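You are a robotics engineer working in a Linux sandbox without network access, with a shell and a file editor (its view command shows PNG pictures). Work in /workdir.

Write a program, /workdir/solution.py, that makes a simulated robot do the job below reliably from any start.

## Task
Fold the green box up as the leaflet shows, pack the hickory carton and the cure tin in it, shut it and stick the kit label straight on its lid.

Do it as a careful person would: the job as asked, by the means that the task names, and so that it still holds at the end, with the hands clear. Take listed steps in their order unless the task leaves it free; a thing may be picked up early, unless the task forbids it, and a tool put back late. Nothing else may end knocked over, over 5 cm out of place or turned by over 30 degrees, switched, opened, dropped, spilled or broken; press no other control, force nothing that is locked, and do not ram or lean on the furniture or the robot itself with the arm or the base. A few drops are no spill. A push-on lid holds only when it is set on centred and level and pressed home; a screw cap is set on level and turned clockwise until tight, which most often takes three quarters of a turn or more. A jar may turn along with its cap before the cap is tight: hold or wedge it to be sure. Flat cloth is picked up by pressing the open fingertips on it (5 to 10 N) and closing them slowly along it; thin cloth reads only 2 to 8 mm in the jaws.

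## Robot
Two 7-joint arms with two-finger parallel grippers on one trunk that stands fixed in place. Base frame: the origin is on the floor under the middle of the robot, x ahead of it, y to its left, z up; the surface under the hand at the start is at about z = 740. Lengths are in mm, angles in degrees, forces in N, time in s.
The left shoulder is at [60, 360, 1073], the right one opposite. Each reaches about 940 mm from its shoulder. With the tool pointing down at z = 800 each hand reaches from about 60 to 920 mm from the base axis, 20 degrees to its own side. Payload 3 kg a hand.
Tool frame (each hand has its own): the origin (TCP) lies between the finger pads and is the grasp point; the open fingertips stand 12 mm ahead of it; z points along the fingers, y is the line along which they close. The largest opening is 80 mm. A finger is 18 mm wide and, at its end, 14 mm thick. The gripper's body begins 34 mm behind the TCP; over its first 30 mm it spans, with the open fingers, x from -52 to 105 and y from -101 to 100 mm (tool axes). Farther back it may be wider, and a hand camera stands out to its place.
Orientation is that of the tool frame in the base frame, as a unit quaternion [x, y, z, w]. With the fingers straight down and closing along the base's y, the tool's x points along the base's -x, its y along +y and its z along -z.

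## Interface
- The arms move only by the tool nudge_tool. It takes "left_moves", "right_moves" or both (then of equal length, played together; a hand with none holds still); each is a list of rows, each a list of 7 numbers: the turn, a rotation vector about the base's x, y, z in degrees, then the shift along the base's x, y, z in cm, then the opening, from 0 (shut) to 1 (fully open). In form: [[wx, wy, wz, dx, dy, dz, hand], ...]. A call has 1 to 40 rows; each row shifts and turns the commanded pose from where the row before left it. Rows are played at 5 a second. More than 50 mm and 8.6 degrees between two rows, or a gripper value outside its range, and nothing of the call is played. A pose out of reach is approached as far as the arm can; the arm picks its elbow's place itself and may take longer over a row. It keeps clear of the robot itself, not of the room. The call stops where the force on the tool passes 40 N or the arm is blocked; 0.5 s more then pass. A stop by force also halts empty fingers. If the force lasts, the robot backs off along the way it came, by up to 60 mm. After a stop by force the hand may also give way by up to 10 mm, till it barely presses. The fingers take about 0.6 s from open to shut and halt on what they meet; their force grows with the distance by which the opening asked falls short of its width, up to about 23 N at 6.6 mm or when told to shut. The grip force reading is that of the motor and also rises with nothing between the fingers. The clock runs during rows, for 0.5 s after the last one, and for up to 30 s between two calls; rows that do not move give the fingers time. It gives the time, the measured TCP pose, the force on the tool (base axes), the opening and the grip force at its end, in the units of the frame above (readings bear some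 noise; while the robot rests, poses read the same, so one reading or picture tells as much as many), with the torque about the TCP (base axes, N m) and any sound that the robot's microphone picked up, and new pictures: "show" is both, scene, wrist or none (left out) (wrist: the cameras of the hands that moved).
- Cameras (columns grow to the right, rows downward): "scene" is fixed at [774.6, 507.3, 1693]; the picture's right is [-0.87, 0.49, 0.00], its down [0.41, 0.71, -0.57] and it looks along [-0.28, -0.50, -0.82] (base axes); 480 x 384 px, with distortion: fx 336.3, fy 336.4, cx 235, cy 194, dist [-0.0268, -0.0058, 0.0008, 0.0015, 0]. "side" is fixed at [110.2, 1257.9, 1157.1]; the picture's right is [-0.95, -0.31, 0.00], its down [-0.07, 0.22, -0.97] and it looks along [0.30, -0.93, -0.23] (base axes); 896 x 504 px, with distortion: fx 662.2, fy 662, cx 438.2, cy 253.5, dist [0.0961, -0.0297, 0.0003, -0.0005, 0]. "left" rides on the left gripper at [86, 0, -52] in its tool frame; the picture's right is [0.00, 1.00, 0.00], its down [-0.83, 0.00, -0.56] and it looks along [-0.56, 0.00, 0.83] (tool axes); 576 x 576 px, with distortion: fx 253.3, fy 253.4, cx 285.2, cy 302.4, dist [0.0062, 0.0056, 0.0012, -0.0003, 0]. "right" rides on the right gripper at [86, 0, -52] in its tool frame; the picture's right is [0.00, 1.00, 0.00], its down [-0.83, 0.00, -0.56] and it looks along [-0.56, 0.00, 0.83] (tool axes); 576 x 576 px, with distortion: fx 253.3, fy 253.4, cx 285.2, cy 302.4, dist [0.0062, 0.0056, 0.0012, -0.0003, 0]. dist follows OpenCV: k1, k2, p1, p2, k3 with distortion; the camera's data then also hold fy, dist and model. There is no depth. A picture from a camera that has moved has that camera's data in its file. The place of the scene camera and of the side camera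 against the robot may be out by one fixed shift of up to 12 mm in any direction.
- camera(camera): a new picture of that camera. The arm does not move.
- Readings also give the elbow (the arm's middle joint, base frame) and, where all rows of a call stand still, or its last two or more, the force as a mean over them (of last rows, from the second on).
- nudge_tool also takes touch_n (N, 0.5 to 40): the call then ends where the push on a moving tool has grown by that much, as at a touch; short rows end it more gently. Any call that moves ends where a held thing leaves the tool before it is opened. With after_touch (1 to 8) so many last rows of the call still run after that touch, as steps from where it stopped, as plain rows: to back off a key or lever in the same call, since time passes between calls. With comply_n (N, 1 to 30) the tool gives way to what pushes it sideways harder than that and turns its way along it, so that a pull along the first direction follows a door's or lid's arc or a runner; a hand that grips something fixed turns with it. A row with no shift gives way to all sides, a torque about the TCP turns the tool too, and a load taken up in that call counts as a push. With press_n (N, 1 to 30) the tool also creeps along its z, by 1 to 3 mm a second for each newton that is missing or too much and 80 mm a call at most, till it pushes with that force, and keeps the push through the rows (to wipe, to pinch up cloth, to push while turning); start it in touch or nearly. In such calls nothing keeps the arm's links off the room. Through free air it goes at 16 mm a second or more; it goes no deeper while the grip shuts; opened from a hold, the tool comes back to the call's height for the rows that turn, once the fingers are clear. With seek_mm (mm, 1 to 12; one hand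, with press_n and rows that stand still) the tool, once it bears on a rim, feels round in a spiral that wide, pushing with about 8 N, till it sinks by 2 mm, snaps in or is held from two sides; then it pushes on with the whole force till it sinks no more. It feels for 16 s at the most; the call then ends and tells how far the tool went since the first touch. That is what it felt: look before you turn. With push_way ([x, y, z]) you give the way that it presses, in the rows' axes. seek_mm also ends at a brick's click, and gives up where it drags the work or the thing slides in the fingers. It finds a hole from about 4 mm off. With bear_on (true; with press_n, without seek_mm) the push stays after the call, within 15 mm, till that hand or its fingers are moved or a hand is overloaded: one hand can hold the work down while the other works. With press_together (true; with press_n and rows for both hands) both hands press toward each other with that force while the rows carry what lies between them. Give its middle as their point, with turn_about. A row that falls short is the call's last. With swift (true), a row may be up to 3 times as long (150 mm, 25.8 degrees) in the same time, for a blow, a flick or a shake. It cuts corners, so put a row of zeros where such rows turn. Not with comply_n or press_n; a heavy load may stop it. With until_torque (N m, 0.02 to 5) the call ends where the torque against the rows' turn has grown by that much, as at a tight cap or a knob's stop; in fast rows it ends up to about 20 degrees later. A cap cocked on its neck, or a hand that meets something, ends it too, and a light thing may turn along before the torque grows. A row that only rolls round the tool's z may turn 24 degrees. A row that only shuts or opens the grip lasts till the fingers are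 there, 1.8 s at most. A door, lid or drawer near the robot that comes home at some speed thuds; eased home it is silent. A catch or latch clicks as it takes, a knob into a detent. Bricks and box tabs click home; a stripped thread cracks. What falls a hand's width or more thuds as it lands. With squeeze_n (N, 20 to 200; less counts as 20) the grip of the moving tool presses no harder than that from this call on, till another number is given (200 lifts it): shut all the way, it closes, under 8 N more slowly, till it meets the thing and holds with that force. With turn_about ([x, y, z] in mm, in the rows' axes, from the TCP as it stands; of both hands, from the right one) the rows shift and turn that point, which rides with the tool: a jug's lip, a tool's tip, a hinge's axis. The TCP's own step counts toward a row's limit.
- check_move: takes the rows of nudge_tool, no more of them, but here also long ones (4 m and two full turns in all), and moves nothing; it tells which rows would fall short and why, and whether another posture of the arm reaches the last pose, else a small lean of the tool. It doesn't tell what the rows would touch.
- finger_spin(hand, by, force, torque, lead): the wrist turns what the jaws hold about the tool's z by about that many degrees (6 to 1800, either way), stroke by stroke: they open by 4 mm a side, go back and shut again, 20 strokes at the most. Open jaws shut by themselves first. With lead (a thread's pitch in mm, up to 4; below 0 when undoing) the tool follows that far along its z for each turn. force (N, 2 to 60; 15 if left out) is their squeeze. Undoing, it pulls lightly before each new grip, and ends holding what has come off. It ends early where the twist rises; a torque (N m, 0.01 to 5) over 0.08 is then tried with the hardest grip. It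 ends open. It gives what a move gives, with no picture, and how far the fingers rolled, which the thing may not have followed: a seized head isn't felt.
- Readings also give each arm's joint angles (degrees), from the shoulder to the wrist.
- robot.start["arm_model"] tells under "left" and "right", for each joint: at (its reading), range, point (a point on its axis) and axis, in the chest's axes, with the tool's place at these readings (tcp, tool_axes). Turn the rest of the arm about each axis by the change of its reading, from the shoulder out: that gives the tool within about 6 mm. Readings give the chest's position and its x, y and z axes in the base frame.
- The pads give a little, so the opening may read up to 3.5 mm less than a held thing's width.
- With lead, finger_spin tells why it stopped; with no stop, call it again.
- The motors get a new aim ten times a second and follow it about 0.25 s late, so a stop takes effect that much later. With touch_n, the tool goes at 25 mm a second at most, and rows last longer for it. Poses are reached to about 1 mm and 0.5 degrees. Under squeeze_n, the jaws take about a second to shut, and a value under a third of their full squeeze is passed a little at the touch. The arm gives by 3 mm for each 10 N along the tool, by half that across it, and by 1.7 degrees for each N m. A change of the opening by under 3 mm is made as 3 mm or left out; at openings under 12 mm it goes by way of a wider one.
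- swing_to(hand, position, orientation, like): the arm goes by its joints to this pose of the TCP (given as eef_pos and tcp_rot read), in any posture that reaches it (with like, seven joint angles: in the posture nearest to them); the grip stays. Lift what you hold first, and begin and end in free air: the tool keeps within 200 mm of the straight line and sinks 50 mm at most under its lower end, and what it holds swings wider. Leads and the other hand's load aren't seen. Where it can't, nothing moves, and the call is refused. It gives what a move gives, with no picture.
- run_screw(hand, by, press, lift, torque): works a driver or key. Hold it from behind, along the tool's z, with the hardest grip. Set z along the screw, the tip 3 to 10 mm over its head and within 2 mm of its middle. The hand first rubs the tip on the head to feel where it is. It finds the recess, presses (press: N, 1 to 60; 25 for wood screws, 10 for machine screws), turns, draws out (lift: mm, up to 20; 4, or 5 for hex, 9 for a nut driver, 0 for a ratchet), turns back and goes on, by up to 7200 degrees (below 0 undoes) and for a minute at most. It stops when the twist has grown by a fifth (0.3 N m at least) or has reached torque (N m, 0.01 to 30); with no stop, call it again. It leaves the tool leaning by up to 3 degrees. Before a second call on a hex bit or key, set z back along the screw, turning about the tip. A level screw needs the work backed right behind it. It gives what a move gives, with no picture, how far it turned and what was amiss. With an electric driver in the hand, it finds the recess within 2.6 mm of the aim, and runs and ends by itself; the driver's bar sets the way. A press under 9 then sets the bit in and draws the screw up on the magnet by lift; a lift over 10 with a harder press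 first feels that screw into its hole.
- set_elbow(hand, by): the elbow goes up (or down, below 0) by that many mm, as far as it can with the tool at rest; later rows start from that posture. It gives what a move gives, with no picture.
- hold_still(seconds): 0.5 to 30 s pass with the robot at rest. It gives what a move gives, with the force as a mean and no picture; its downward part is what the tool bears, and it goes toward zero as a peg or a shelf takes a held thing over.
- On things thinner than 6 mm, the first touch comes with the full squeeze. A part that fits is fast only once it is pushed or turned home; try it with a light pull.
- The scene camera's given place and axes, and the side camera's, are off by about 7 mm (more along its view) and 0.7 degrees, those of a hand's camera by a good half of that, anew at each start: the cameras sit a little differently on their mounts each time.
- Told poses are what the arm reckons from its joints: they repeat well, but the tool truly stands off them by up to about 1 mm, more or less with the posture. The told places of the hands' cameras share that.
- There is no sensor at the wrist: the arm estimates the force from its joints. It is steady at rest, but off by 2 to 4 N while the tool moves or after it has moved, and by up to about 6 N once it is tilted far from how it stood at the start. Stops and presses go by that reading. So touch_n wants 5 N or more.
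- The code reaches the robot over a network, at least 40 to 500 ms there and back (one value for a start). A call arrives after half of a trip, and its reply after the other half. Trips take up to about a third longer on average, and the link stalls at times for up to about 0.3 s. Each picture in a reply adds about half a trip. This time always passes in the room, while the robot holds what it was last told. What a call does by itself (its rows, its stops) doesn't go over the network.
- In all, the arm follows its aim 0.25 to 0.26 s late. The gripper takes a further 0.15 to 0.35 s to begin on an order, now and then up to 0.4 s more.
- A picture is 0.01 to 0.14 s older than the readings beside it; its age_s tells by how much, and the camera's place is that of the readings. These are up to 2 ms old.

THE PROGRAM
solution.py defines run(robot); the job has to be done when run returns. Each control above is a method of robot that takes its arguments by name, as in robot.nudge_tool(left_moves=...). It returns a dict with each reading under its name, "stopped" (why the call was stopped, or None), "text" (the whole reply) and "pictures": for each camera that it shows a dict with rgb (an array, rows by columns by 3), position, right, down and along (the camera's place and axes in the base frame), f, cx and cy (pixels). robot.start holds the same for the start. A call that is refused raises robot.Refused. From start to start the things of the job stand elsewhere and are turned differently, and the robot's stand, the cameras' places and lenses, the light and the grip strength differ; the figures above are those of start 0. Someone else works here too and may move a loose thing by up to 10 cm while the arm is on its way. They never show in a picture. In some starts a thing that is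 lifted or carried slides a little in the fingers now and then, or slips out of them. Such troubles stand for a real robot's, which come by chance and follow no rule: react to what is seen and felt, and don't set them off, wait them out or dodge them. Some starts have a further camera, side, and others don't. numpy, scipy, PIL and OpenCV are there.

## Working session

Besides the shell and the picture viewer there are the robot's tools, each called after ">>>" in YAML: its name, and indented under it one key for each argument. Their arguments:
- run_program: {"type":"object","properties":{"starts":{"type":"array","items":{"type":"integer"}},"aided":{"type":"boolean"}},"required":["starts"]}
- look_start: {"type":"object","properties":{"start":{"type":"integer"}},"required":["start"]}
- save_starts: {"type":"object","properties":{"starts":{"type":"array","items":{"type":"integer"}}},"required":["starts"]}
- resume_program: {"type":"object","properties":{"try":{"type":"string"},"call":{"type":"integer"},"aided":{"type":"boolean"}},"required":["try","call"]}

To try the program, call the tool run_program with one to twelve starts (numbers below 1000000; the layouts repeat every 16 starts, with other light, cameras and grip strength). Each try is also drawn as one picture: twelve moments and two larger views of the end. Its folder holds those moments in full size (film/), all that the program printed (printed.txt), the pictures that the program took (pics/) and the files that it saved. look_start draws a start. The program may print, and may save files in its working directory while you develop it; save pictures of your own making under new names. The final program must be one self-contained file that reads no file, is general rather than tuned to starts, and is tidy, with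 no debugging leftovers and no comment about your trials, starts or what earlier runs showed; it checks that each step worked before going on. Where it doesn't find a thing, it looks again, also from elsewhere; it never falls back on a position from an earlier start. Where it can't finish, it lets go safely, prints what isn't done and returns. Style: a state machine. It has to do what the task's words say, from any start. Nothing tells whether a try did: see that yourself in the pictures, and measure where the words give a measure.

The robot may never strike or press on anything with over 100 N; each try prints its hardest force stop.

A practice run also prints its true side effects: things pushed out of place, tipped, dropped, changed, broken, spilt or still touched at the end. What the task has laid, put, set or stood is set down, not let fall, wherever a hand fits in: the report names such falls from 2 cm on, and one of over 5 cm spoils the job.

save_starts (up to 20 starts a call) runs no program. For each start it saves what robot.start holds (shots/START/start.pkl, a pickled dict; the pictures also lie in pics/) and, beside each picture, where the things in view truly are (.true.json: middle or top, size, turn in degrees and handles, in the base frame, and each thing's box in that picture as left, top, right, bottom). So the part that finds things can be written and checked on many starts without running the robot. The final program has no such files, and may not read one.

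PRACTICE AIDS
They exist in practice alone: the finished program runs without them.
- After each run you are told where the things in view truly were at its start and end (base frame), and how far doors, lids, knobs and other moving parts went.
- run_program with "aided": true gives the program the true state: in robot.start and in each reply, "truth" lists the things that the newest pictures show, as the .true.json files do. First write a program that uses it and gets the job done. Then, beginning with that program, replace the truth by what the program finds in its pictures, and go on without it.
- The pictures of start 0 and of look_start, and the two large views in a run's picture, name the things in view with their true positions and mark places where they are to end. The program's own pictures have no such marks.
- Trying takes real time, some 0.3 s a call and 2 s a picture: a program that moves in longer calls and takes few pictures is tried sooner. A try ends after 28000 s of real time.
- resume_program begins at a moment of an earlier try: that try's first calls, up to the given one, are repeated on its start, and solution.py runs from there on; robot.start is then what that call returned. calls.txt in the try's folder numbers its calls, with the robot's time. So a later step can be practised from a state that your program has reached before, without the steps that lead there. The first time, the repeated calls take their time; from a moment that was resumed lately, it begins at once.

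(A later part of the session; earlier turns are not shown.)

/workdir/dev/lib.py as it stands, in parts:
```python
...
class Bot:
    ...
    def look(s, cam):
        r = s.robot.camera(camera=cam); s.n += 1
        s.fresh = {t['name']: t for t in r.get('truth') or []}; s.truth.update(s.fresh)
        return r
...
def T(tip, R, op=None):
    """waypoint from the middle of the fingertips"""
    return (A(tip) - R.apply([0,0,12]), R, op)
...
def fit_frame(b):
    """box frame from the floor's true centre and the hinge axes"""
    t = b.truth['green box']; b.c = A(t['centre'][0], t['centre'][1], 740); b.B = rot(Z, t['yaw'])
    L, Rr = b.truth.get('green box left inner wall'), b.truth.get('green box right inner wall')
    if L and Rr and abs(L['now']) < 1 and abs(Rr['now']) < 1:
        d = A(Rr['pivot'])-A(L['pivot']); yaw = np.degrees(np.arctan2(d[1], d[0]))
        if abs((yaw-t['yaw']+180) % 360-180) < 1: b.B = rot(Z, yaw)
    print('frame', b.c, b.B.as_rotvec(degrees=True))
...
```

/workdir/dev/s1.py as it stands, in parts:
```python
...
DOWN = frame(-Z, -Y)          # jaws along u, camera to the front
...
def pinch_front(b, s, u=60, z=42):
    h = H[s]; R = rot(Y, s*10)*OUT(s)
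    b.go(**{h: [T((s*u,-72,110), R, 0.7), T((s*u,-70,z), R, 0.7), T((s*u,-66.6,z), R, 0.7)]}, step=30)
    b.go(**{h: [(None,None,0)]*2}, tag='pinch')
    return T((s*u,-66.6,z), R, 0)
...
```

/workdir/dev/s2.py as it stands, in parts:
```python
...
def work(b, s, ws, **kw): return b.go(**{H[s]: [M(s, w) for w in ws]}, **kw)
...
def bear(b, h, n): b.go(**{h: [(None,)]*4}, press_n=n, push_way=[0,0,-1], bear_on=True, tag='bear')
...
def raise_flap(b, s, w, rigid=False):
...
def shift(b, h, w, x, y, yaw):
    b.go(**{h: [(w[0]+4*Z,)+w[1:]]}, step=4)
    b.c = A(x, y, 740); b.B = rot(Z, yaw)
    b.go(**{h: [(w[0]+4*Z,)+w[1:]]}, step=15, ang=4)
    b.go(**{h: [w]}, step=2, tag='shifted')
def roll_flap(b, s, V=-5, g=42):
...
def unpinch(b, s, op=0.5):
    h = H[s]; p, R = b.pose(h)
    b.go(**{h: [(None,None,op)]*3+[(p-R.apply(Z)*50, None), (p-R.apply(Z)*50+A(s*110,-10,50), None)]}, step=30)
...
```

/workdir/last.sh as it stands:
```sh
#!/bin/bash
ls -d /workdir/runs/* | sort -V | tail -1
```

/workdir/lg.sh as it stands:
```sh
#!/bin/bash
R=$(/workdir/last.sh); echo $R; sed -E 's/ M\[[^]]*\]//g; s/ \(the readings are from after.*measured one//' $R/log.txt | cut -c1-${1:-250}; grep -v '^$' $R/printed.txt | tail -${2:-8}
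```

>>> resume_program:
  try: "046_start13"
  call: 129
  aided: true

```text
start 13: the program ran to its end; ended at 316 s after 1 calls; force stops 0; side effects: ck box flap is still touched; picture: runs/047_start13/film.png
truly, at the start (base frame, mm): green box middle [557.0, 101.0, 741.0], turned -84.0 degrees; hickory carton middle [721.0, 413.0, 750.0], turned -80.0 degrees; green box inside top [561.0, 101.0, 743.0], turned -84.0 degrees; cure tin middle [501.0, 439.0, 750.0], turned 119.0 degrees; kit label middle [673.0, -256.0, 815.0], turned -63.0 degrees; green box right wall top middle [577.0, -75.0, 741.0], turned to 0.0 degrees (shut 90.0, open 0.0); green box right inner wall middle [581.0, -110.0, 741.0], turned to 0.0 degrees (shut 90.0, open 0.0); green box right outer wall middle [573.0, -40.0, 741.0], turned to 0.0 degrees (shut 90.0, open 0.0); green box right front ear middle [475.0, -44.0, 741.0], turned to -0.0 degrees (shut 90.0, open 0.0); green box right back ear middle [669.0, -23.0, 741.0], turned to 0.0 degrees (shut 90.0, open 0.0); label feeder middle [697.0, -245.0, 777.0], turned -63.0 degrees; green box front wall middle [459.0, 90.0, 741.0], turned to 0.0 degrees (shut 90.0, open 0.0); green box back wall middle [656.0, 111.0, 741.0], turned to -0.0 degrees (shut 90.0, open 0.0); green box left inner wall middle [534.0, 311.0, 741.0], turned to 0.0 degrees (shut 90.0, open 0.0); green box right lid wing middle [767.0, 2.0, 741.0], turned to 0.0 degrees (shut 90.0, open 0.0); green box left wall top middle [538.0, 276.0, 741.0], turned to 0.0 degrees (shut 90.0, open 0.0)
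truly, at the end (base frame, mm): green box middle [499.0, 209.0, 742.0], turned -90.0 degrees; hickory carton middle [620.0, 515.0, 750.0], turned -90.0 degrees; green box inside top [503.0, 209.0, 744.0], turned -90.0 degrees; cure tin middle [480.0, 516.0, 750.0], turned 90.0 degrees; kit label middle [673.0, -256.0, 815.0], turned -63.0 degrees; green box tuck flap middle [549.0, 209.0, 964.0], turned to 0.1 degrees (shut 90.0, open 0.0); green box right wall top middle [500.0, 103.0, 807.0], turned to 89.5 degrees (shut 90.0, open 0.0); green box right front ear middle [462.0, 103.0, 775.0], turned to 89.6 degrees (shut 90.0, open 0.0); green box right inner wall middle [500.0, 107.0, 775.0], turned to 89.8 degrees (shut 90.0, open 0.0); green box front wall middle [431.0, 208.0, 775.0], turned to 87.4 degrees (shut 90.0, open 0.0); green box right outer wall middle [500.0, 100.0, 775.0], turned to 89.6 degrees (shut 90.0, open 0.0); green box lid middle [562.0, 209.0, 871.0], turned to 11.8 degrees (shut 90.0, open 0.0); green box right lid wing middle [562.0, 88.0, 872.0], turned to 0.2 degrees (shut 90.0, open 0.0); green box right back ear middle [539.0, 104.0, 775.0], turned to 89.6 degrees (shut 90.0, open 0.0); green box left lid wing middle [561.0, 330.0, 872.0], turned to 0.2 degrees (shut 90.0, open 0.0); green box back wall middle [568.0, 209.0, 774.0], turned to 86.3 degrees (shut 90.0, open 0.0)
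truly, parts that move: green box right wall top turns from 90 (shut) to 0 (open) degrees: 0 at the start, 0 to 90.6 on the way, 89.5 at the end; green box right inner wall turns from 90 (shut) to 0 (open) degrees: 0 at the start, 0 to 116.4 on the way, 89.8 at the end; green box right outer wall turns from 90 (shut) to 0 (open) degrees: 0 at the start, 0 to 90.4 on the way, 89.6 at the end; green box right front ear turns from 90 (shut) to 0 (open) degrees: -0 at the start, -0 to 92 on the way, 89.6 at the end; green box right back ear turns from 90 (shut) to 0 (open) degrees: 0 at the start, 0 to 91.3 on the way, 89.6 at the end; green box front wall turns from 90 (shut) to 0 (open) degrees: 0 at the start, 0 to 87.4 on the way, 87.4 at the end; green box back wall turns from 90 (shut) to 0 (open) degrees: -0 at the start, -0 to 86.3 on the way, 86.3 at the end; green box left inner wall turns from 90 (shut) to 0 (open) degrees: 0 at the start, 0 to 0 on the way, 0 at the end
```

```bash
cd /workdir && ./lg.sh 260
```

```text
/workdir/runs/047_start13
frame [499.0 209.0 740.0] [-0.0 -0.0 -90.0]
#1  t=316 | r[70.0 -60.8 107.2] F[0.6 0.4 0.4] g56.4 STOP: short || right hand out of reach, approached as far as the arm can: row 12 (row 12: the arm would meet the other arm; short by 3.0 mm and 3.0 degrees) ## F=87 B=86 lid=12 RFe=90 RBe=90 RO=90 RT=90 RI=9
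abort stopped
```

```bash
cd /workdir; ls; ls dev; cat mk.sh lg.sh last.sh; cat dev/lib.py
```

```text
__pycache__
dev
last.sh
lg.sh
mk.sh
pics
runs
shots
solution.py
start0
tmp
e1.py
e10.py
e11.py
e12.py
e13.py
e14.py
e15.py
e16.py
e17.py
e18.py
e2.py
e3.py
e4.py
e5.py
e6.py
e7.py
e8.py
e9.py
kin.py
lib.py
mont.py
rect.py
s1.py
s2.py
truth.py
x.py
#!/bin/bash
cd /workdir; cat dev/lib.py "$@" > solution.py; python3 -m py_compile solution.py
#!/bin/bash
R=$(/workdir/last.sh); echo $R; sed -E 's/ M\[[^]]*\]//g; s/ \(the readings are from after.*measured one//' $R/log.txt | cut -c1-${1:-250}; grep -v '^$' $R/printed.txt | tail -${2:-8}
#!/bin/bash
ls -d /workdir/runs/* | sort -V | tail -1
import numpy as np, os, pickle, time
from scipy.spatial.transform import Rotation as Rot, Slerp
np.set_printoptions(precision=1, suppress=True, linewidth=200, formatter={'float': lambda x: '%.1f' % x, 'int': str})
A = lambda *a: np.array(a if len(a) > 1 else a[0], float)
def unit(v):
    v = A(v); return v/np.linalg.norm(v)
def frame(z, x):
    z = unit(z); x = A(x); x = unit(x - z*(x@z))
    return Rot.from_matrix(np.c_[x, np.cross(z, x), z])
def rot(axis, deg): return Rot.from_rotvec(unit(axis)*deg, degrees=True)
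X, Y, Z = np.eye(3)
sind = lambda a: np.sin(np.radians(a)); cosd = lambda a: np.cos(np.radians(a))
SHORT = {'front wall':'F','back wall':'B','lid':'lid','tuck flap':'tuck','left front ear':'LFe','right front ear':'RFe','left back ear':'LBe','right back ear':'RBe',
 'left outer wall':'LO','right outer wall':'RO','left wall top':'LT','right wall top':'RT','left inner wall':'LI','right inner wall':'RI','left lid wing':'Lw','right lid wing':'Rw'}
_f = open('log.txt', 'w')
def print(*a):
    _f.write(' '.join(str(x) for x in a)+'\n'); _f.flush()
class Bot:
    def __init__(s, robot):
        s.robot = robot; s.r = robot.start; s.n = 0
        s.op = {h: min(1, max(0, s.r[h+'_finger_gap']/80)) for h in ('left', 'right')}
        for h in s.op:
            if s.r[h+'_finger_gap'] < 1.5: s.op[h] = 0
        s.truth = {}; s.cmd = {}; s.strict = True; s.note(s.r)
        s.c = A(0,0,0); s.B = Rot.identity()
    def note(s, r):
        s.r = r
        s.fresh = {t['name']: t for t in r.get('truth') or []}
        s.truth.update(s.fresh)
    def box_from_truth(s):
        b = s.truth['green box']; s.c = A(b['centre'][0], b['centre'][1], 740); 
        ys = []
        yaw = b['yaw']
        s.B = rot(Z, yaw)
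    def pose(s, h):
        return s.B.inv().apply(A(s.r[h+'_eef_pos'])-s.c), s.B.inv()*Rot.from_quat(s.r[h+'_tcp_rot'])
    def tip(s, h):
        p, R = s.pose(h); return p + R.apply([0,0,12])
    def force(s, h): return s.B.inv().apply(s.r[h+'_force'])
    def rows(s, left=None, right=None, step=30, ang=7, loaded=()):
        ways = {h: w for h, w in (('left', left), ('right', right)) if w}
        n = max(len(w) for w in ways.values())
        cur = {h: s.cmd[h] if h in loaded and s.cmd.get(h) else s.pose(h) for h in ways}; op = dict(s.op); out = {h: [] for h in ways}
        for i in range(n):
            seg = {}; k = 1
            for h, w in ways.items():
                wp = w[min(i, len(w)-1)]
                p = cur[h][0] if wp[0] is None else A(wp[0]); R = cur[h][1] if len(wp) < 2 or wp[1] is None else wp[1]
                o = wp[2] if len(wp) > 2 and wp[2] is not None else op[h]
                d = s.B.apply(p-cur[h][0]); rv = s.B.apply((R*cur[h][1].inv()).as_rotvec(degrees=True))
                seg[h] = (d, rv, o); cur[h] = (p, R); op[h] = o
                k = max(k, int(np.ceil(np.linalg.norm(d)/step)), int(np.ceil(np.linalg.norm(rv)/ang)))
            for h, (d, rv, o) in seg.items():
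                out[h] += [[float(x) for x in list(rv/k)+list(d/k/10)+[o]]]*k
        s.end = cur
        return out, op
    def go(s, left=None, right=None, step=30, ang=7, tag='', loaded=(), **kw):
        out, op = s.rows(left, right, step, ang, loaded)
        n = len(next(iter(out.values())))
        for i in range(0, n, 40):
            k = dict(kw)
            if i+40 < n: k.pop('show', None)
            r = s.robot.nudge_tool(**{h+'_moves': v[i:i+40] for h, v in out.items()}, **k)
            s.n += 1; s.note(r)
            if not r['stopped'] and 'out of reach' in r['text']: r['stopped'] = 'short'
            if r['stopped']: break
        s.op = op
        for h in out: s.cmd[h] = None if r['stopped'] or 'press_n' in kw else s.end[h]
        s.log(tag, out.keys())
        if r['stopped'] and 'as much as was asked' not in r['stopped'] and s.strict: raise SystemError('stopped')
        return r
    def call(s, name, **kw):
        r = getattr(s.robot, name)(**kw); s.n += 1
        if name != 'check_move' and 'left_eef_pos' in r: s.note(r)
        return r
    def look(s, cam):
        r = s.robot.camera(camera=cam); s.n += 1
        s.fresh = {t['name']: t for t in r.get('truth') or []}; s.truth.update(s.fresh)
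        return r
    def angles(s):
        return ' '.join('%s=%.0f' % (v, s.fresh['green box '+k]['now']) for k, v in SHORT.items() if 'green box '+k in s.fresh and abs(s.fresh['green box '+k]['now']) > 1.5) or '-'
    def log(s, tag, hands=('left', 'right')):
        r = s.r; t = '#%d %s t=%.0f' % (s.n, tag, r['time_s'])
        for h in hands:
            t += ' | %s%s F%s g%.1f' % (h[0], s.tip(h), s.force(h), r[h+'_finger_gap'])
        if r['stopped']: t += ' TOUCH' if 'as much as was asked' in r['stopped'] else ' STOP: ' + str(r['stopped'])[:200]
        extra = [l for l in r['text'].split('\n') if not l.startswith(('left_', 'right_', 'time_s', 'chest', 'left joints', 'right joints', 'stops so far')) and l.strip() and l != r['stopped']]
        if extra: t += ' || ' + ' / '.join(extra)[:300]
        b = s.fresh.get('green box')
        if tag or r['stopped']: print(t, '##', s.angles(), ('box%s y%.0f t%s' % (s.B.inv().apply(A(b['centre'])-s.c).round().astype(int), b['yaw'], b['tilt'])) if b else '')
def T(tip, R, op=None):
    """waypoint from the middle of the fingertips"""
    return (A(tip) - R.apply([0,0,12]), R, op)
def part(b, name):
    t = b.truth['green box '+name]
    return b.B.inv().apply(A(t['pivot'])-b.c), b.B.inv().apply(t['axis']), t['now']
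def fit_frame(b):
    """box frame from the floor's true centre and the hinge axes"""
    t = b.truth['green box']; b.c = A(t['centre'][0], t['centre'][1], 740); b.B = rot(Z, t['yaw'])
    L, Rr = b.truth.get('green box left inner wall'), b.truth.get('green box right inner wall')
    if L and Rr and abs(L['now']) < 1 and abs(Rr['now']) < 1:
        d = A(Rr['pivot'])-A(L['pivot']); yaw = np.degrees(np.arctan2(d[1], d[0]))
        if abs((yaw-t['yaw']+180) % 360-180) < 1: b.B = rot(Z, yaw)
    print('frame', b.c, b.B.as_rotvec(degrees=True))
def hold(b, h, at, R, n=20, op=0, high=110):
    b.go(**{h: [T((at[0], at[1], 14), R, op)]}, step=45)
    b.go(**{h: [T((at[0], at[1], -5), R, op)]}, step=2, touch_n=5, tag='touch card')
    b.go(**{h: [(None,)]*5}, press_n=n, push_way=[0,0,-1], bear_on=True, tag='bear')
def ang(b, n): 
    t = b.fresh.get('green box '+n); return t['now'] if t else np.nan
def E(pt, R, off, op=0):
    """waypoint that puts the finger's point off (tool axes, from the fingertips' middle) at pt"""
    return T(A(pt)-R.apply(off), R, op)

def run(robot):
    b = Bot(robot)
    try: main(b)
    except SystemError as e: print('abort', e)
```

```bash
cd /workdir; cat dev/s1.py; echo ------; cat dev/s2.py; echo ------; cat dev/x.py
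```

```text
H = {-1: 'left', 1: 'right'}
DOWN = frame(-Z, -Y)          # jaws along u, camera to the front
def OUT(s): return frame(-Z, s*X)   # jaws along v, camera outward
def up(b, hands, z=150):
    b.go(**{h: [(A(*b.pose(h)[0][:2], max(z, b.pose(h)[0][2])), None)] for h in hands}, step=40)
def support(R, n): return 9*abs(R.apply(X)@n)+14*abs(R.apply(Y)@n)
def level(b, hands):
    b.go(**{h: [(None,)]*4 for h in hands}, press_n=6, push_way=[0,0,-1], tag='level')
    return {h: b.tip(h)[2] for h in hands}
def drag(b, x, y, yaw):
    fit_frame(b); c0 = b.c.copy(); y0 = b.B.as_rotvec(degrees=True)[2]; turn = (yaw-y0+180) % 360-180
    b.c = A(0,0,740); b.B = Rot.identity(); c0[2] = 0; c1 = A(x, y, 0)
    R = {-1: frame(-Z, -X), 1: frame(-Z, -X)}; k = -1 if turn > 0 else 1
    def P(s, t, z, play=2):
        B = rot(Z, y0+turn*t); nu, nv = B.apply(s*X), B.apply(s*k*Y)
        return c0+(c1-c0)*t+nu*(168+support(R[s], nu)+play)+nv*(64+support(R[s], nv)+play)+z*Z
    b.go(**{H[s]: [T(P(s,0,120,-45), R[s], 0), T(P(s,0,8,-45), R[s], 0)] for s in H}, step=45)
    b.go(**{H[s]: [T(P(s,0,3.5,-45), R[s], 0)] for s in H}, step=4, tag='near')
    z = level(b, H.values()); z = {s: z[H[s]]-3+0.9 for s in H}
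    b.go(**{H[s]: [T(P(s,0,12,-45), R[s], 0), T(P(s,0,12,10), R[s], 0), T(P(s,0,6,10), R[s], 0)] for s in H}, step=20)
    b.go(**{H[s]: [T(P(s,0,z[s],10), R[s], 0), (None,), T(P(s,0,z[s]), R[s], 0)] for s in H}, step=3, tag='cage')
    b.go(**{H[s]: [T(P(s,t,z[s]), R[s], 0) for t in np.linspace(0,1,7)[1:]] for s in H}, step=8, loaded=H.values(), tag='drag')
    b.go(**{H[s]: [T(P(s,1,z[s]+2,8), R[s], 0), T(P(s,1,120,8), R[s], 0)] for s in H}, step=40)
    fit_frame(b)
def lean_in(b, h, way, at, R, toe, want, first):
    """push the toe on from at along way until the edge bears on it"""
    b.go(**{h: [E(at, R, toe), (None,)]}, step=5); f0 = b.force(h); d = first
    for _ in range(5):
        b.go(**{h: [E(at+way*d, R, toe), (None,)]}, step=4, loaded=[h], tag='push %.1f' % d)
        n = -(b.force(h)-f0)@way
        if n > want-1: break
        d += max(1.5, 0.7*(want-n))
    return d
def front(b):
    RL = rot(X,-35)*DOWN; U = 30
    R0 = rot(Z,20)*DOWN; toe = max((A(-9,s*14,0) for s in (1,-1)), key=lambda t: R0.apply(t)[1])
    b.go(left=[T((-40,120,130), RL, 1)], right=[T((U,-75,110), R0, 0)], step=45)
    b.go(right=[T((U,-75,8), R0, 0)], step=45); b.go(right=[T((U,-75,3.5), R0, 0)], step=4)
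    z0 = level(b, ['right'])['right']-3
    b.go(right=[T((U,-75,10), R0, 0), E((U,-140,8), R0, toe)], step=30)
    hold(b, 'left', (-22,22), RL, 21, op=1)
    fit_frame(b)
    d = lean_in(b, 'right', Y, A(U,-138,z0), R0, toe, 9, 12)
    edge = (b.tip('right')+R0.apply(toe))[1]; vh = edge+65; r0 = vh-(-138+d)
    print('edge', edge, 'r0', r0)
    P = lambda a, r: A(U, vh-r*cosd(a), z0+r*sind(a))
    b.go(right=[E(P(a,r0), R0, toe) for a in range(3,46,3)], step=4, loaded=['right'], tag='arc')
    Q = lambda a, r: A(U, vh-r*cosd(a)-1.5*sind(a), 1.5+r*sind(a)-1.5*cosd(a)); toe = A(-9,0,0)
    b.go(right=[E(Q(30,68), DOWN, toe), E(Q(15,80), DOWN, toe), E(Q(6,70), DOWN, toe)], step=10, tag='off')
    RA = lambda a: rot(X, np.interp(a, [80,130], [0,22]))*DOWN
    b.go(right=[E(Q(8,60), DOWN, toe)]+[E(Q(a,55), RA(a), toe) for a in range(20,133,7)], step=10, tag='over')
    for a in (138, 144, 150, 156, 162):
        b.go(right=[E(Q(a,55), RA(a), toe), (None,)], step=10, loaded=['right'], tag='over %d' % a)
        if np.linalg.norm(b.force('right')) > 8: break
    b.go(right=[E(Q(a,55), RA(a), toe) for a in range(130,55,-12)]+[E(Q(60,120), DOWN, toe)], step=15, tag='back')
    b.go(left=[T((-22,40,130), RL, 1)], step=40, tag='free')
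def about(p, axis, deg, w):
    """waypoint w turned about the line through p"""
    Q = rot(axis, deg); return (A(p)+Q.apply(w[0]-p), Q*w[1])+tuple(w[2:])
def pinch_front(b, s, u=60, z=42):
    h = H[s]; R = rot(Y, s*10)*OUT(s)
    b.go(**{h: [T((s*u,-72,110), R, 0.7), T((s*u,-70,z), R, 0.7), T((s*u,-66.6,z), R, 0.7)]}, step=30)
    b.go(**{h: [(None,None,0)]*2}, tag='pinch')
    return T((s*u,-66.6,z), R, 0)
def back1(b, top=78):
    fit_frame(b); RL = rot(Y,-15)*OUT(-1)
    b.go(left=[T((-60,197,110), RL, 1)], step=40)
    w = pinch_front(b, 1)
    hold(b, 'left', (-60,197), RL, 21, op=1)
    W = lambda a: about((0,66.6,1.5), -X, a, about((0,-66.6,1.5), X, min(a*0.75,44), w))
    for a0 in range(0, top, 26):
        b.go(right=[W(a) for a in np.linspace(a0, a0+26, 7)[1:]], step=14, loaded=['right'], tag='floor up')
    b.go(right=[W(a) for a in range(top, 39, -6)], step=20, loaded=['right'], tag='floor back')
    b.go(left=[T((-65,197,40), RL, 1), T((-220,260,170), RL, 0)], step=40, tag='holder off')
    b.go(right=[W(a) for a in range(36, -1, -6)], step=20, loaded=['right'], tag='floor down')
    b.go(right=[(None,None,0.7)]*2+[(w[0]+70*Z, None)], step=30, tag='let go')
def back2(b, a0=36, U=0):
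    fit_frame(b); RH = rot(Y,12)*OUT(1); toe = A(9,0,0); L = 252
    def P(a):
        o = np.interp(a, [a0, 90], [34, 24])
        return A(U, 66.6+L*cosd(a), L*sind(a)-o) if a < 90 else A(U, 66.6+(L-o)*cosd(a), (L-o)*sind(a))
    st = P(a0)+A(0,30,0)
    b.go(left=[E(st+60*Z, DOWN, toe)], right=[T((222,0,130), RH, 1)], step=45)
    hold(b, 'right', (222,0), RH, 20, op=1)
    b.go(left=[E(st, DOWN, toe), E(P(a0), DOWN, toe)], step=20, tag='behind')
    for a1 in range(a0, 150, 20):
        b.go(left=[E(P(a), DOWN, toe) for a in range(a1+5,a1+21,5)], step=25, loaded=['left'], tag='arc %d' % (a1+20))
    b.go(left=[E(P(a), DOWN, toe) for a in range(145,55,-8)], step=35, tag='back')
def world(b): b.c = A(0,0,740); b.B = Rot.identity()
def PSI(psi): return rot(Z, psi)*frame(-Z, -X)
def park(b, name, x, y, yaw):
    world(b); t = b.truth[name]; c = A(t['centre'][0], t['centre'][1], 0); w = t['size'][1]
    psi = (t['yaw']+90) % 180-90; R = PSI(psi); z = t['centre'][2]-740-4
    b.go(left=[T(c+130*Z, R, 1), T(c+z*Z, R, 1)], step=40)
    b.go(left=[(None, None, (w-5)/80)]*2, tag='grip')
    p2 = psi+(yaw-psi+90) % 180-90; d = A(x, y, 0)
    b.go(left=[T(c+(z+32)*Z, R), T(d+(z+32)*Z, PSI(p2)), T(d+9*Z, PSI(p2))], step=30)
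    b.go(left=[T(d+6.5*Z, PSI(p2)), (None,None,1), (None,None,1), T(d+130*Z, PSI(p2))], step=30, tag='parked')
------
def M(s, w):
    """waypoint for the right side, mirrored to side s"""
    if s > 0 or w[0] is None: return w
    return (w[0]*A(-1,1,1), Rot.from_matrix(np.diag([-1,1,1])@w[1].as_matrix()@np.diag([1,-1,1])))+tuple(w[2:])
def work(b, s, ws, **kw): return b.go(**{H[s]: [M(s, w) for w in ws]}, **kw)
def lean(deg, way=0): return rot(np.cross(Z, rot(Z, way).apply(X)), deg)
def bear(b, h, n): b.go(**{h: [(None,)]*4}, press_n=n, push_way=[0,0,-1], bear_on=True, tag='bear')
def back_ear_way(a, B0, back=0):
    B = B0+min(14, 90-B0)*cosd(a) if not back else B0
    p = A(105,66.6,1.5)+rot(X, B).apply(A(0,42,0)+rot(-Y, a).apply(A(50,0,-10-back)))
    R = lean(35, np.interp(a, [30,95], [0,-30]))*rot(Z, np.interp(a, [5,95], [0,-90]))*OUT(1)
    g = 70
    return E(p, R, (0,-g/2-7,0), g/80)
def back_ear(b, s, B0):
    w = back_ear_way(0, B0, 14); out = (w[0]+A(45,0,20),)+w[1:]
    work(b, s, [(out[0]+110*Z,)+w[1:], out, w], step=35, tag='behind ear')
    for a0 in (0, 50, 100):
        work(b, s, [back_ear_way(a, B0) for a in range(a0+10, a0+51, 10)], step=15, ang=8.5, loaded=[H[s]], tag='ear %d' % (a0+50))
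    w = back_ear_way(80, B0)
    work(b, s, [back_ear_way(a, B0) for a in range(135, 79, -14)]+[(w[0]+A(25,-15,60),)+w[1:]], step=20, tag='ear off')
def front_ear(b, s):
    R = lean(12)*DOWN
    def P(a, back=0):
        n = rot(Z, a).apply(-Y)
        return T(A(105,-66.6,42)+rot(Z, a).apply(46*X)+n*(1.5+support(DOWN, n)+back), R, 0)
    w = P(0, 12)
    work(b, s, [(w[0]+65*Z,)+w[1:], w], step=35, tag='before ear')
    for a0 in (0, 80):
        work(b, s, [P(a) for a in range(a0+10, a0+81, 10)], step=15, loaded=[H[s]], tag='ear %d' % (a0+80))
    w = P(80)
    work(b, s, [P(a) for a in range(144, 79, -16)]+[(w[0]+A(20,0,70),)+w[1:]], step=25, tag='ear off')
def raise_flap(b, s, w, rigid=False):
    h = H[-s]; toe = (0,-40,0); V = -35
    work(b, s, [E((275,V,110), lean(40)*DOWN, toe, 1), E((275,V,14), lean(40)*DOWN, toe, 1)], step=35)
    b.go(**{h: [about((0,66.6,0), -X, 24, about((0,-66.6,1.5), X, 0 if rigid else 24, w))]}, step=15, tag='lift')
    work(b, s, [E((226,V,14), lean(40)*DOWN, toe, 1)], step=15, tag='under')
    b.go(**{h: [w]}, step=10, tag='down'); bear(b, h, 10)
    P = lambda a: E((108.2+118*cosd(a), np.interp(a, [20,70], [V,-5]), 1.5+118*sind(a)), lean(np.interp(a, [20,90], [40,15]))*DOWN, toe, 1)
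    for a0 in (6, 54):
        work(b, s, [P(a) for a in range(a0+8, a0+49, 8)], step=20, loaded=[H[s]], tag='flap %d' % (a0+48))
    w = P(40)
    work(b, s, [P(a) for a in range(94, 39, -9)]+[(w[0]+A(30,0,70),)+w[1:]], step=25, tag='flap off')
def shift(b, h, w, x, y, yaw):
    b.go(**{h: [(w[0]+4*Z,)+w[1:]]}, step=4)
    b.c = A(x, y, 740); b.B = rot(Z, yaw)
    b.go(**{h: [(w[0]+4*Z,)+w[1:]]}, step=15, ang=4)
    b.go(**{h: [w]}, step=2, tag='shifted')
def roll_flap(b, s, V=-5, g=42):
    h = H[s]; R = lean(14)*DOWN; back = (0, g/2+14, 0); op = g/80
    P = lambda a: E((108.2+114*cosd(a), V, 1.5+114*sind(a)), R, back, op)
    work(b, s, [E((240,V,130), R, back, op), E((240,V,60), R, back, op), P(31)], step=35, tag='behind flap')
    work(b, s, [P(a) for a in range(40, 91, 10)], step=22, loaded=[h], tag='up')
    Q = lambda e: E((104-np.interp(e, [20,80], [42,48])*cosd(e), V, 68+np.interp(e, [20,80], [42,48])*sind(e)), R, back, op)
    for es in ((80,70,60,50), (40,30,20,12)):
        work(b, s, [Q(e) for e in es], step=10, loaded=[h], tag='roll %d' % es[-1])
    O = lambda u, z, l, g: E((u,V,z), lean(l)*DOWN, (0,-g/2,0), g/80)
    work(b, s, [O(112,45,10,g), O(112,36,6,g)], step=6, loaded=[h], tag='down')
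    work(b, s, [O(111,33,3,33), (None,), O(110,31,0,25), (None,)], step=6, loaded=[h], tag='shut')
    for k in range(5):
        b.go(**{h: [(None,)]*8}, press_n=22, push_way=[0,0,-1], tag='press')
        z = b.tip(h)[2]-3
        work(b, s, [T((105.5,V,z), DOWN, 0), (None,), (None,), (None,)], step=6, tag='squeeze')
        gap = b.r[h+'_finger_gap']
        if gap < 10.2 and b.tip(h)[2] < 22.6: break
        work(b, s, [O(110,b.tip(h)[2],0,gap+8), (None,)], step=6, tag='ease')
    work(b, s, [(None,None,0.35)]*3+[T((105,V,110), DOWN, 0.35)], tag='off')
def unpinch(b, s, op=0.5):
    h = H[s]; p, R = b.pose(h)
    b.go(**{h: [(None,None,op)]*3+[(p-R.apply(Z)*50, None), (p-R.apply(Z)*50+A(s*110,-10,50), None)]}, step=30)
def pinch_ear(b, s, B):
    h = H[s]
    w = T((106,66.6-44,48), rot(X,14)*lean(10)*DOWN, 0.6)
    W = lambda a, op: about((0,66.6,1.5), X, a-90, w)[:2]+(op,)
    a = W(B, 0.6)
    work(b, s, [(a[0]+A(0,-25,60),)+a[1:], a], step=30, tag='at ear')
    work(b, s, [(None,None,0)]*2, tag='pinch ear')
    work(b, s, [W(k, 0) for k in np.linspace(B, 91, 6)[1:]], step=8, tag='upright')
    bear(b, h, 10)
def pinch_tuck(b, s, B, lid, u=30):
    h = H[s]
    def W(B, lid, op):
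        p = A(u,66.6,1.5)+rot(X,B).apply(65*Y)+rot(X,B+lid).apply(162*Y)
        return T(p, rot(X,B+lid-90)*OUT(1), op)
    a = W(B, lid, 0.8)
    work(b, s, [(a[0]-a[1].apply(Z)*60+A(0,-90,40),)+a[1:], (a[0]-a[1].apply(Z)*50,)+a[1:], a], step=35, tag='at tuck')
    work(b, s, [(None,None,0)]*2, tag='pinch tuck')
    work(b, s, [W(k, lid, 0) for k in np.linspace(B, 88, 7)[1:]], step=20, tag='upright')
    bear(b, h, 6)
------
def main(b):
    fit_frame(b); s = -1
    w = pinch_front(b, 1)
    unpinch(b, -1)
    shift(b, 'right', w, 500, 95, -85); fit_frame(b); bear(b, 'right', 8)
    work(b, s, [T((260,-35,200), DOWN, 1)], step=40)
    raise_flap(b, s, w, True)
    roll_flap(b, s)
    b.look('side')
```

```bash
cd /workdir; cat > dev/x.py <<'EOF'
def main(b):
    fit_frame(b); s = -1
    unpinch(b, -1)
    work(b, s, [T((260,-35,200), DOWN, 1)], step=40)
    w = pinch_front(b, 1)
    shift(b, 'right', w, 500, 95, -85); fit_frame(b); bear(b, 'right', 8)
    work(b, s, [T((260,-35,200), DOWN, 1)], step=40)
    raise_flap(b, s, w, True)
    roll_flap(b, s)
    b.look('side')
EOF
./mk.sh dev/s1.py dev/s2.py dev/x.py; ls runs | tail -5; ls tmp | head -50
```

```text
043_start13
044_start13
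045_start13
046_start13
047_start13
a.png
b.png
geom.py
k1.py
k2.py
scenes.png
```

>>> resume_program:
  try: "046_start13"
  call: 129
  aided: true

```text
start 13: the program ran to its end; ended at 398 s after 40 calls; force stops 0; side effects: ck box front is still touched; picture: runs/048_start13/film.png
truly, at the start (base frame, mm): green box middle [557.0, 101.0, 741.0], turned -84.0 degrees; hickory carton middle [721.0, 413.0, 750.0], turned -80.0 degrees; green box inside top [561.0, 101.0, 743.0], turned -84.0 degrees; cure tin middle [501.0, 439.0, 750.0], turned 119.0 degrees; kit label middle [673.0, -256.0, 815.0], turned -63.0 degrees; green box right wall top middle [577.0, -75.0, 741.0], turned to 0.0 degrees (shut 90.0, open 0.0); green box right inner wall middle [581.0, -110.0, 741.0], turned to 0.0 degrees (shut 90.0, open 0.0); green box right outer wall middle [573.0, -40.0, 741.0], turned to 0.0 degrees (shut 90.0, open 0.0); green box right front ear middle [475.0, -44.0, 741.0], turned to -0.0 degrees (shut 90.0, open 0.0); green box right back ear middle [669.0, -23.0, 741.0], turned to 0.0 degrees (shut 90.0, open 0.0); label feeder middle [697.0, -245.0, 777.0], turned -63.0 degrees; green box front wall middle [459.0, 90.0, 741.0], turned to 0.0 degrees (shut 90.0, open 0.0); green box back wall middle [656.0, 111.0, 741.0], turned to -0.0 degrees (shut 90.0, open 0.0); green box left inner wall middle [534.0, 311.0, 741.0], turned to 0.0 degrees (shut 90.0, open 0.0); green box right lid wing middle [767.0, 2.0, 741.0], turned to 0.0 degrees (shut 90.0, open 0.0); green box left wall top middle [538.0, 276.0, 741.0], turned to 0.0 degrees (shut 90.0, open 0.0)
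truly, at the end (base frame, mm): green box middle [501.0, 88.0, 742.0], turned -85.0 degrees; hickory carton middle [620.0, 515.0, 750.0], turned -90.0 degrees; green box inside top [505.0, 88.0, 743.0], turned -85.0 degrees; cure tin middle [480.0, 516.0, 750.0], turned 90.0 degrees; kit label middle [673.0, -256.0, 815.0], turned -63.0 degrees; green box left inner wall middle [489.0, 207.0, 812.0], turned to 48.3 degrees (shut 90.0, open 0.0); green box front wall middle [435.0, 81.0, 774.0], turned to 90.0 degrees (shut 90.0, open 0.0); green box right front ear middle [475.0, -20.0, 773.0], turned to 89.6 degrees (shut 90.0, open 0.0); green box left wall top middle [487.0, 236.0, 795.0], turned to 55.9 degrees (shut 90.0, open 0.0); green box left lid wing middle [550.0, 214.0, 872.0], turned to -1.4 degrees (shut 90.0, open 0.0); green box left front ear middle [454.0, 190.0, 773.0], turned to 87.2 degrees (shut 90.0, open 0.0); green box right inner wall middle [511.0, -13.0, 775.0], turned to 89.9 degrees (shut 90.0, open 0.0); green box left outer wall middle [489.0, 216.0, 767.0], turned to 50.0 degrees (shut 90.0, open 0.0); green box right outer wall middle [511.0, -20.0, 774.0], turned to 89.6 degrees (shut 90.0, open 0.0); green box right wall top middle [511.0, -17.0, 807.0], turned to 89.5 degrees (shut 90.0, open 0.0); green box left back ear middle [528.0, 198.0, 774.0], turned to 85.6 degrees (shut 90.0, open 0.0)
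truly, parts that move: green box right wall top turns from 90 (shut) to 0 (open) degrees: 0 at the start, 0 to 89.5 on the way, 89.5 at the end; green box right inner wall turns from 90 (shut) to 0 (open) degrees: 0 at the start, 0 to 89.9 on the way, 89.9 at the end; green box right outer wall turns from 90 (shut) to 0 (open) degrees: 0 at the start, 0 to 89.6 on the way, 89.6 at the end; green box right front ear turns from 90 (shut) to 0 (open) degrees: -0 at the start, -0 to 89.6 on the way, 89.6 at the end; green box right back ear turns from 90 (shut) to 0 (open) degrees: 0 at the start, 0 to 89.6 on the way, 89.6 at the end; green box front wall turns from 90 (shut) to 0 (open) degrees: 0 at the start, 0 to 91.2 on the way, 90 at the end; green box back wall turns from 90 (shut) to 0 (open) degrees: -0 at the start, -0 to 88.1 on the way, 88.1 at the end; green box left inner wall turns from 90 (shut) to 0 (open) degrees: 0 at the start, 0 to 80.7 on the way, 48.3 at the end
```

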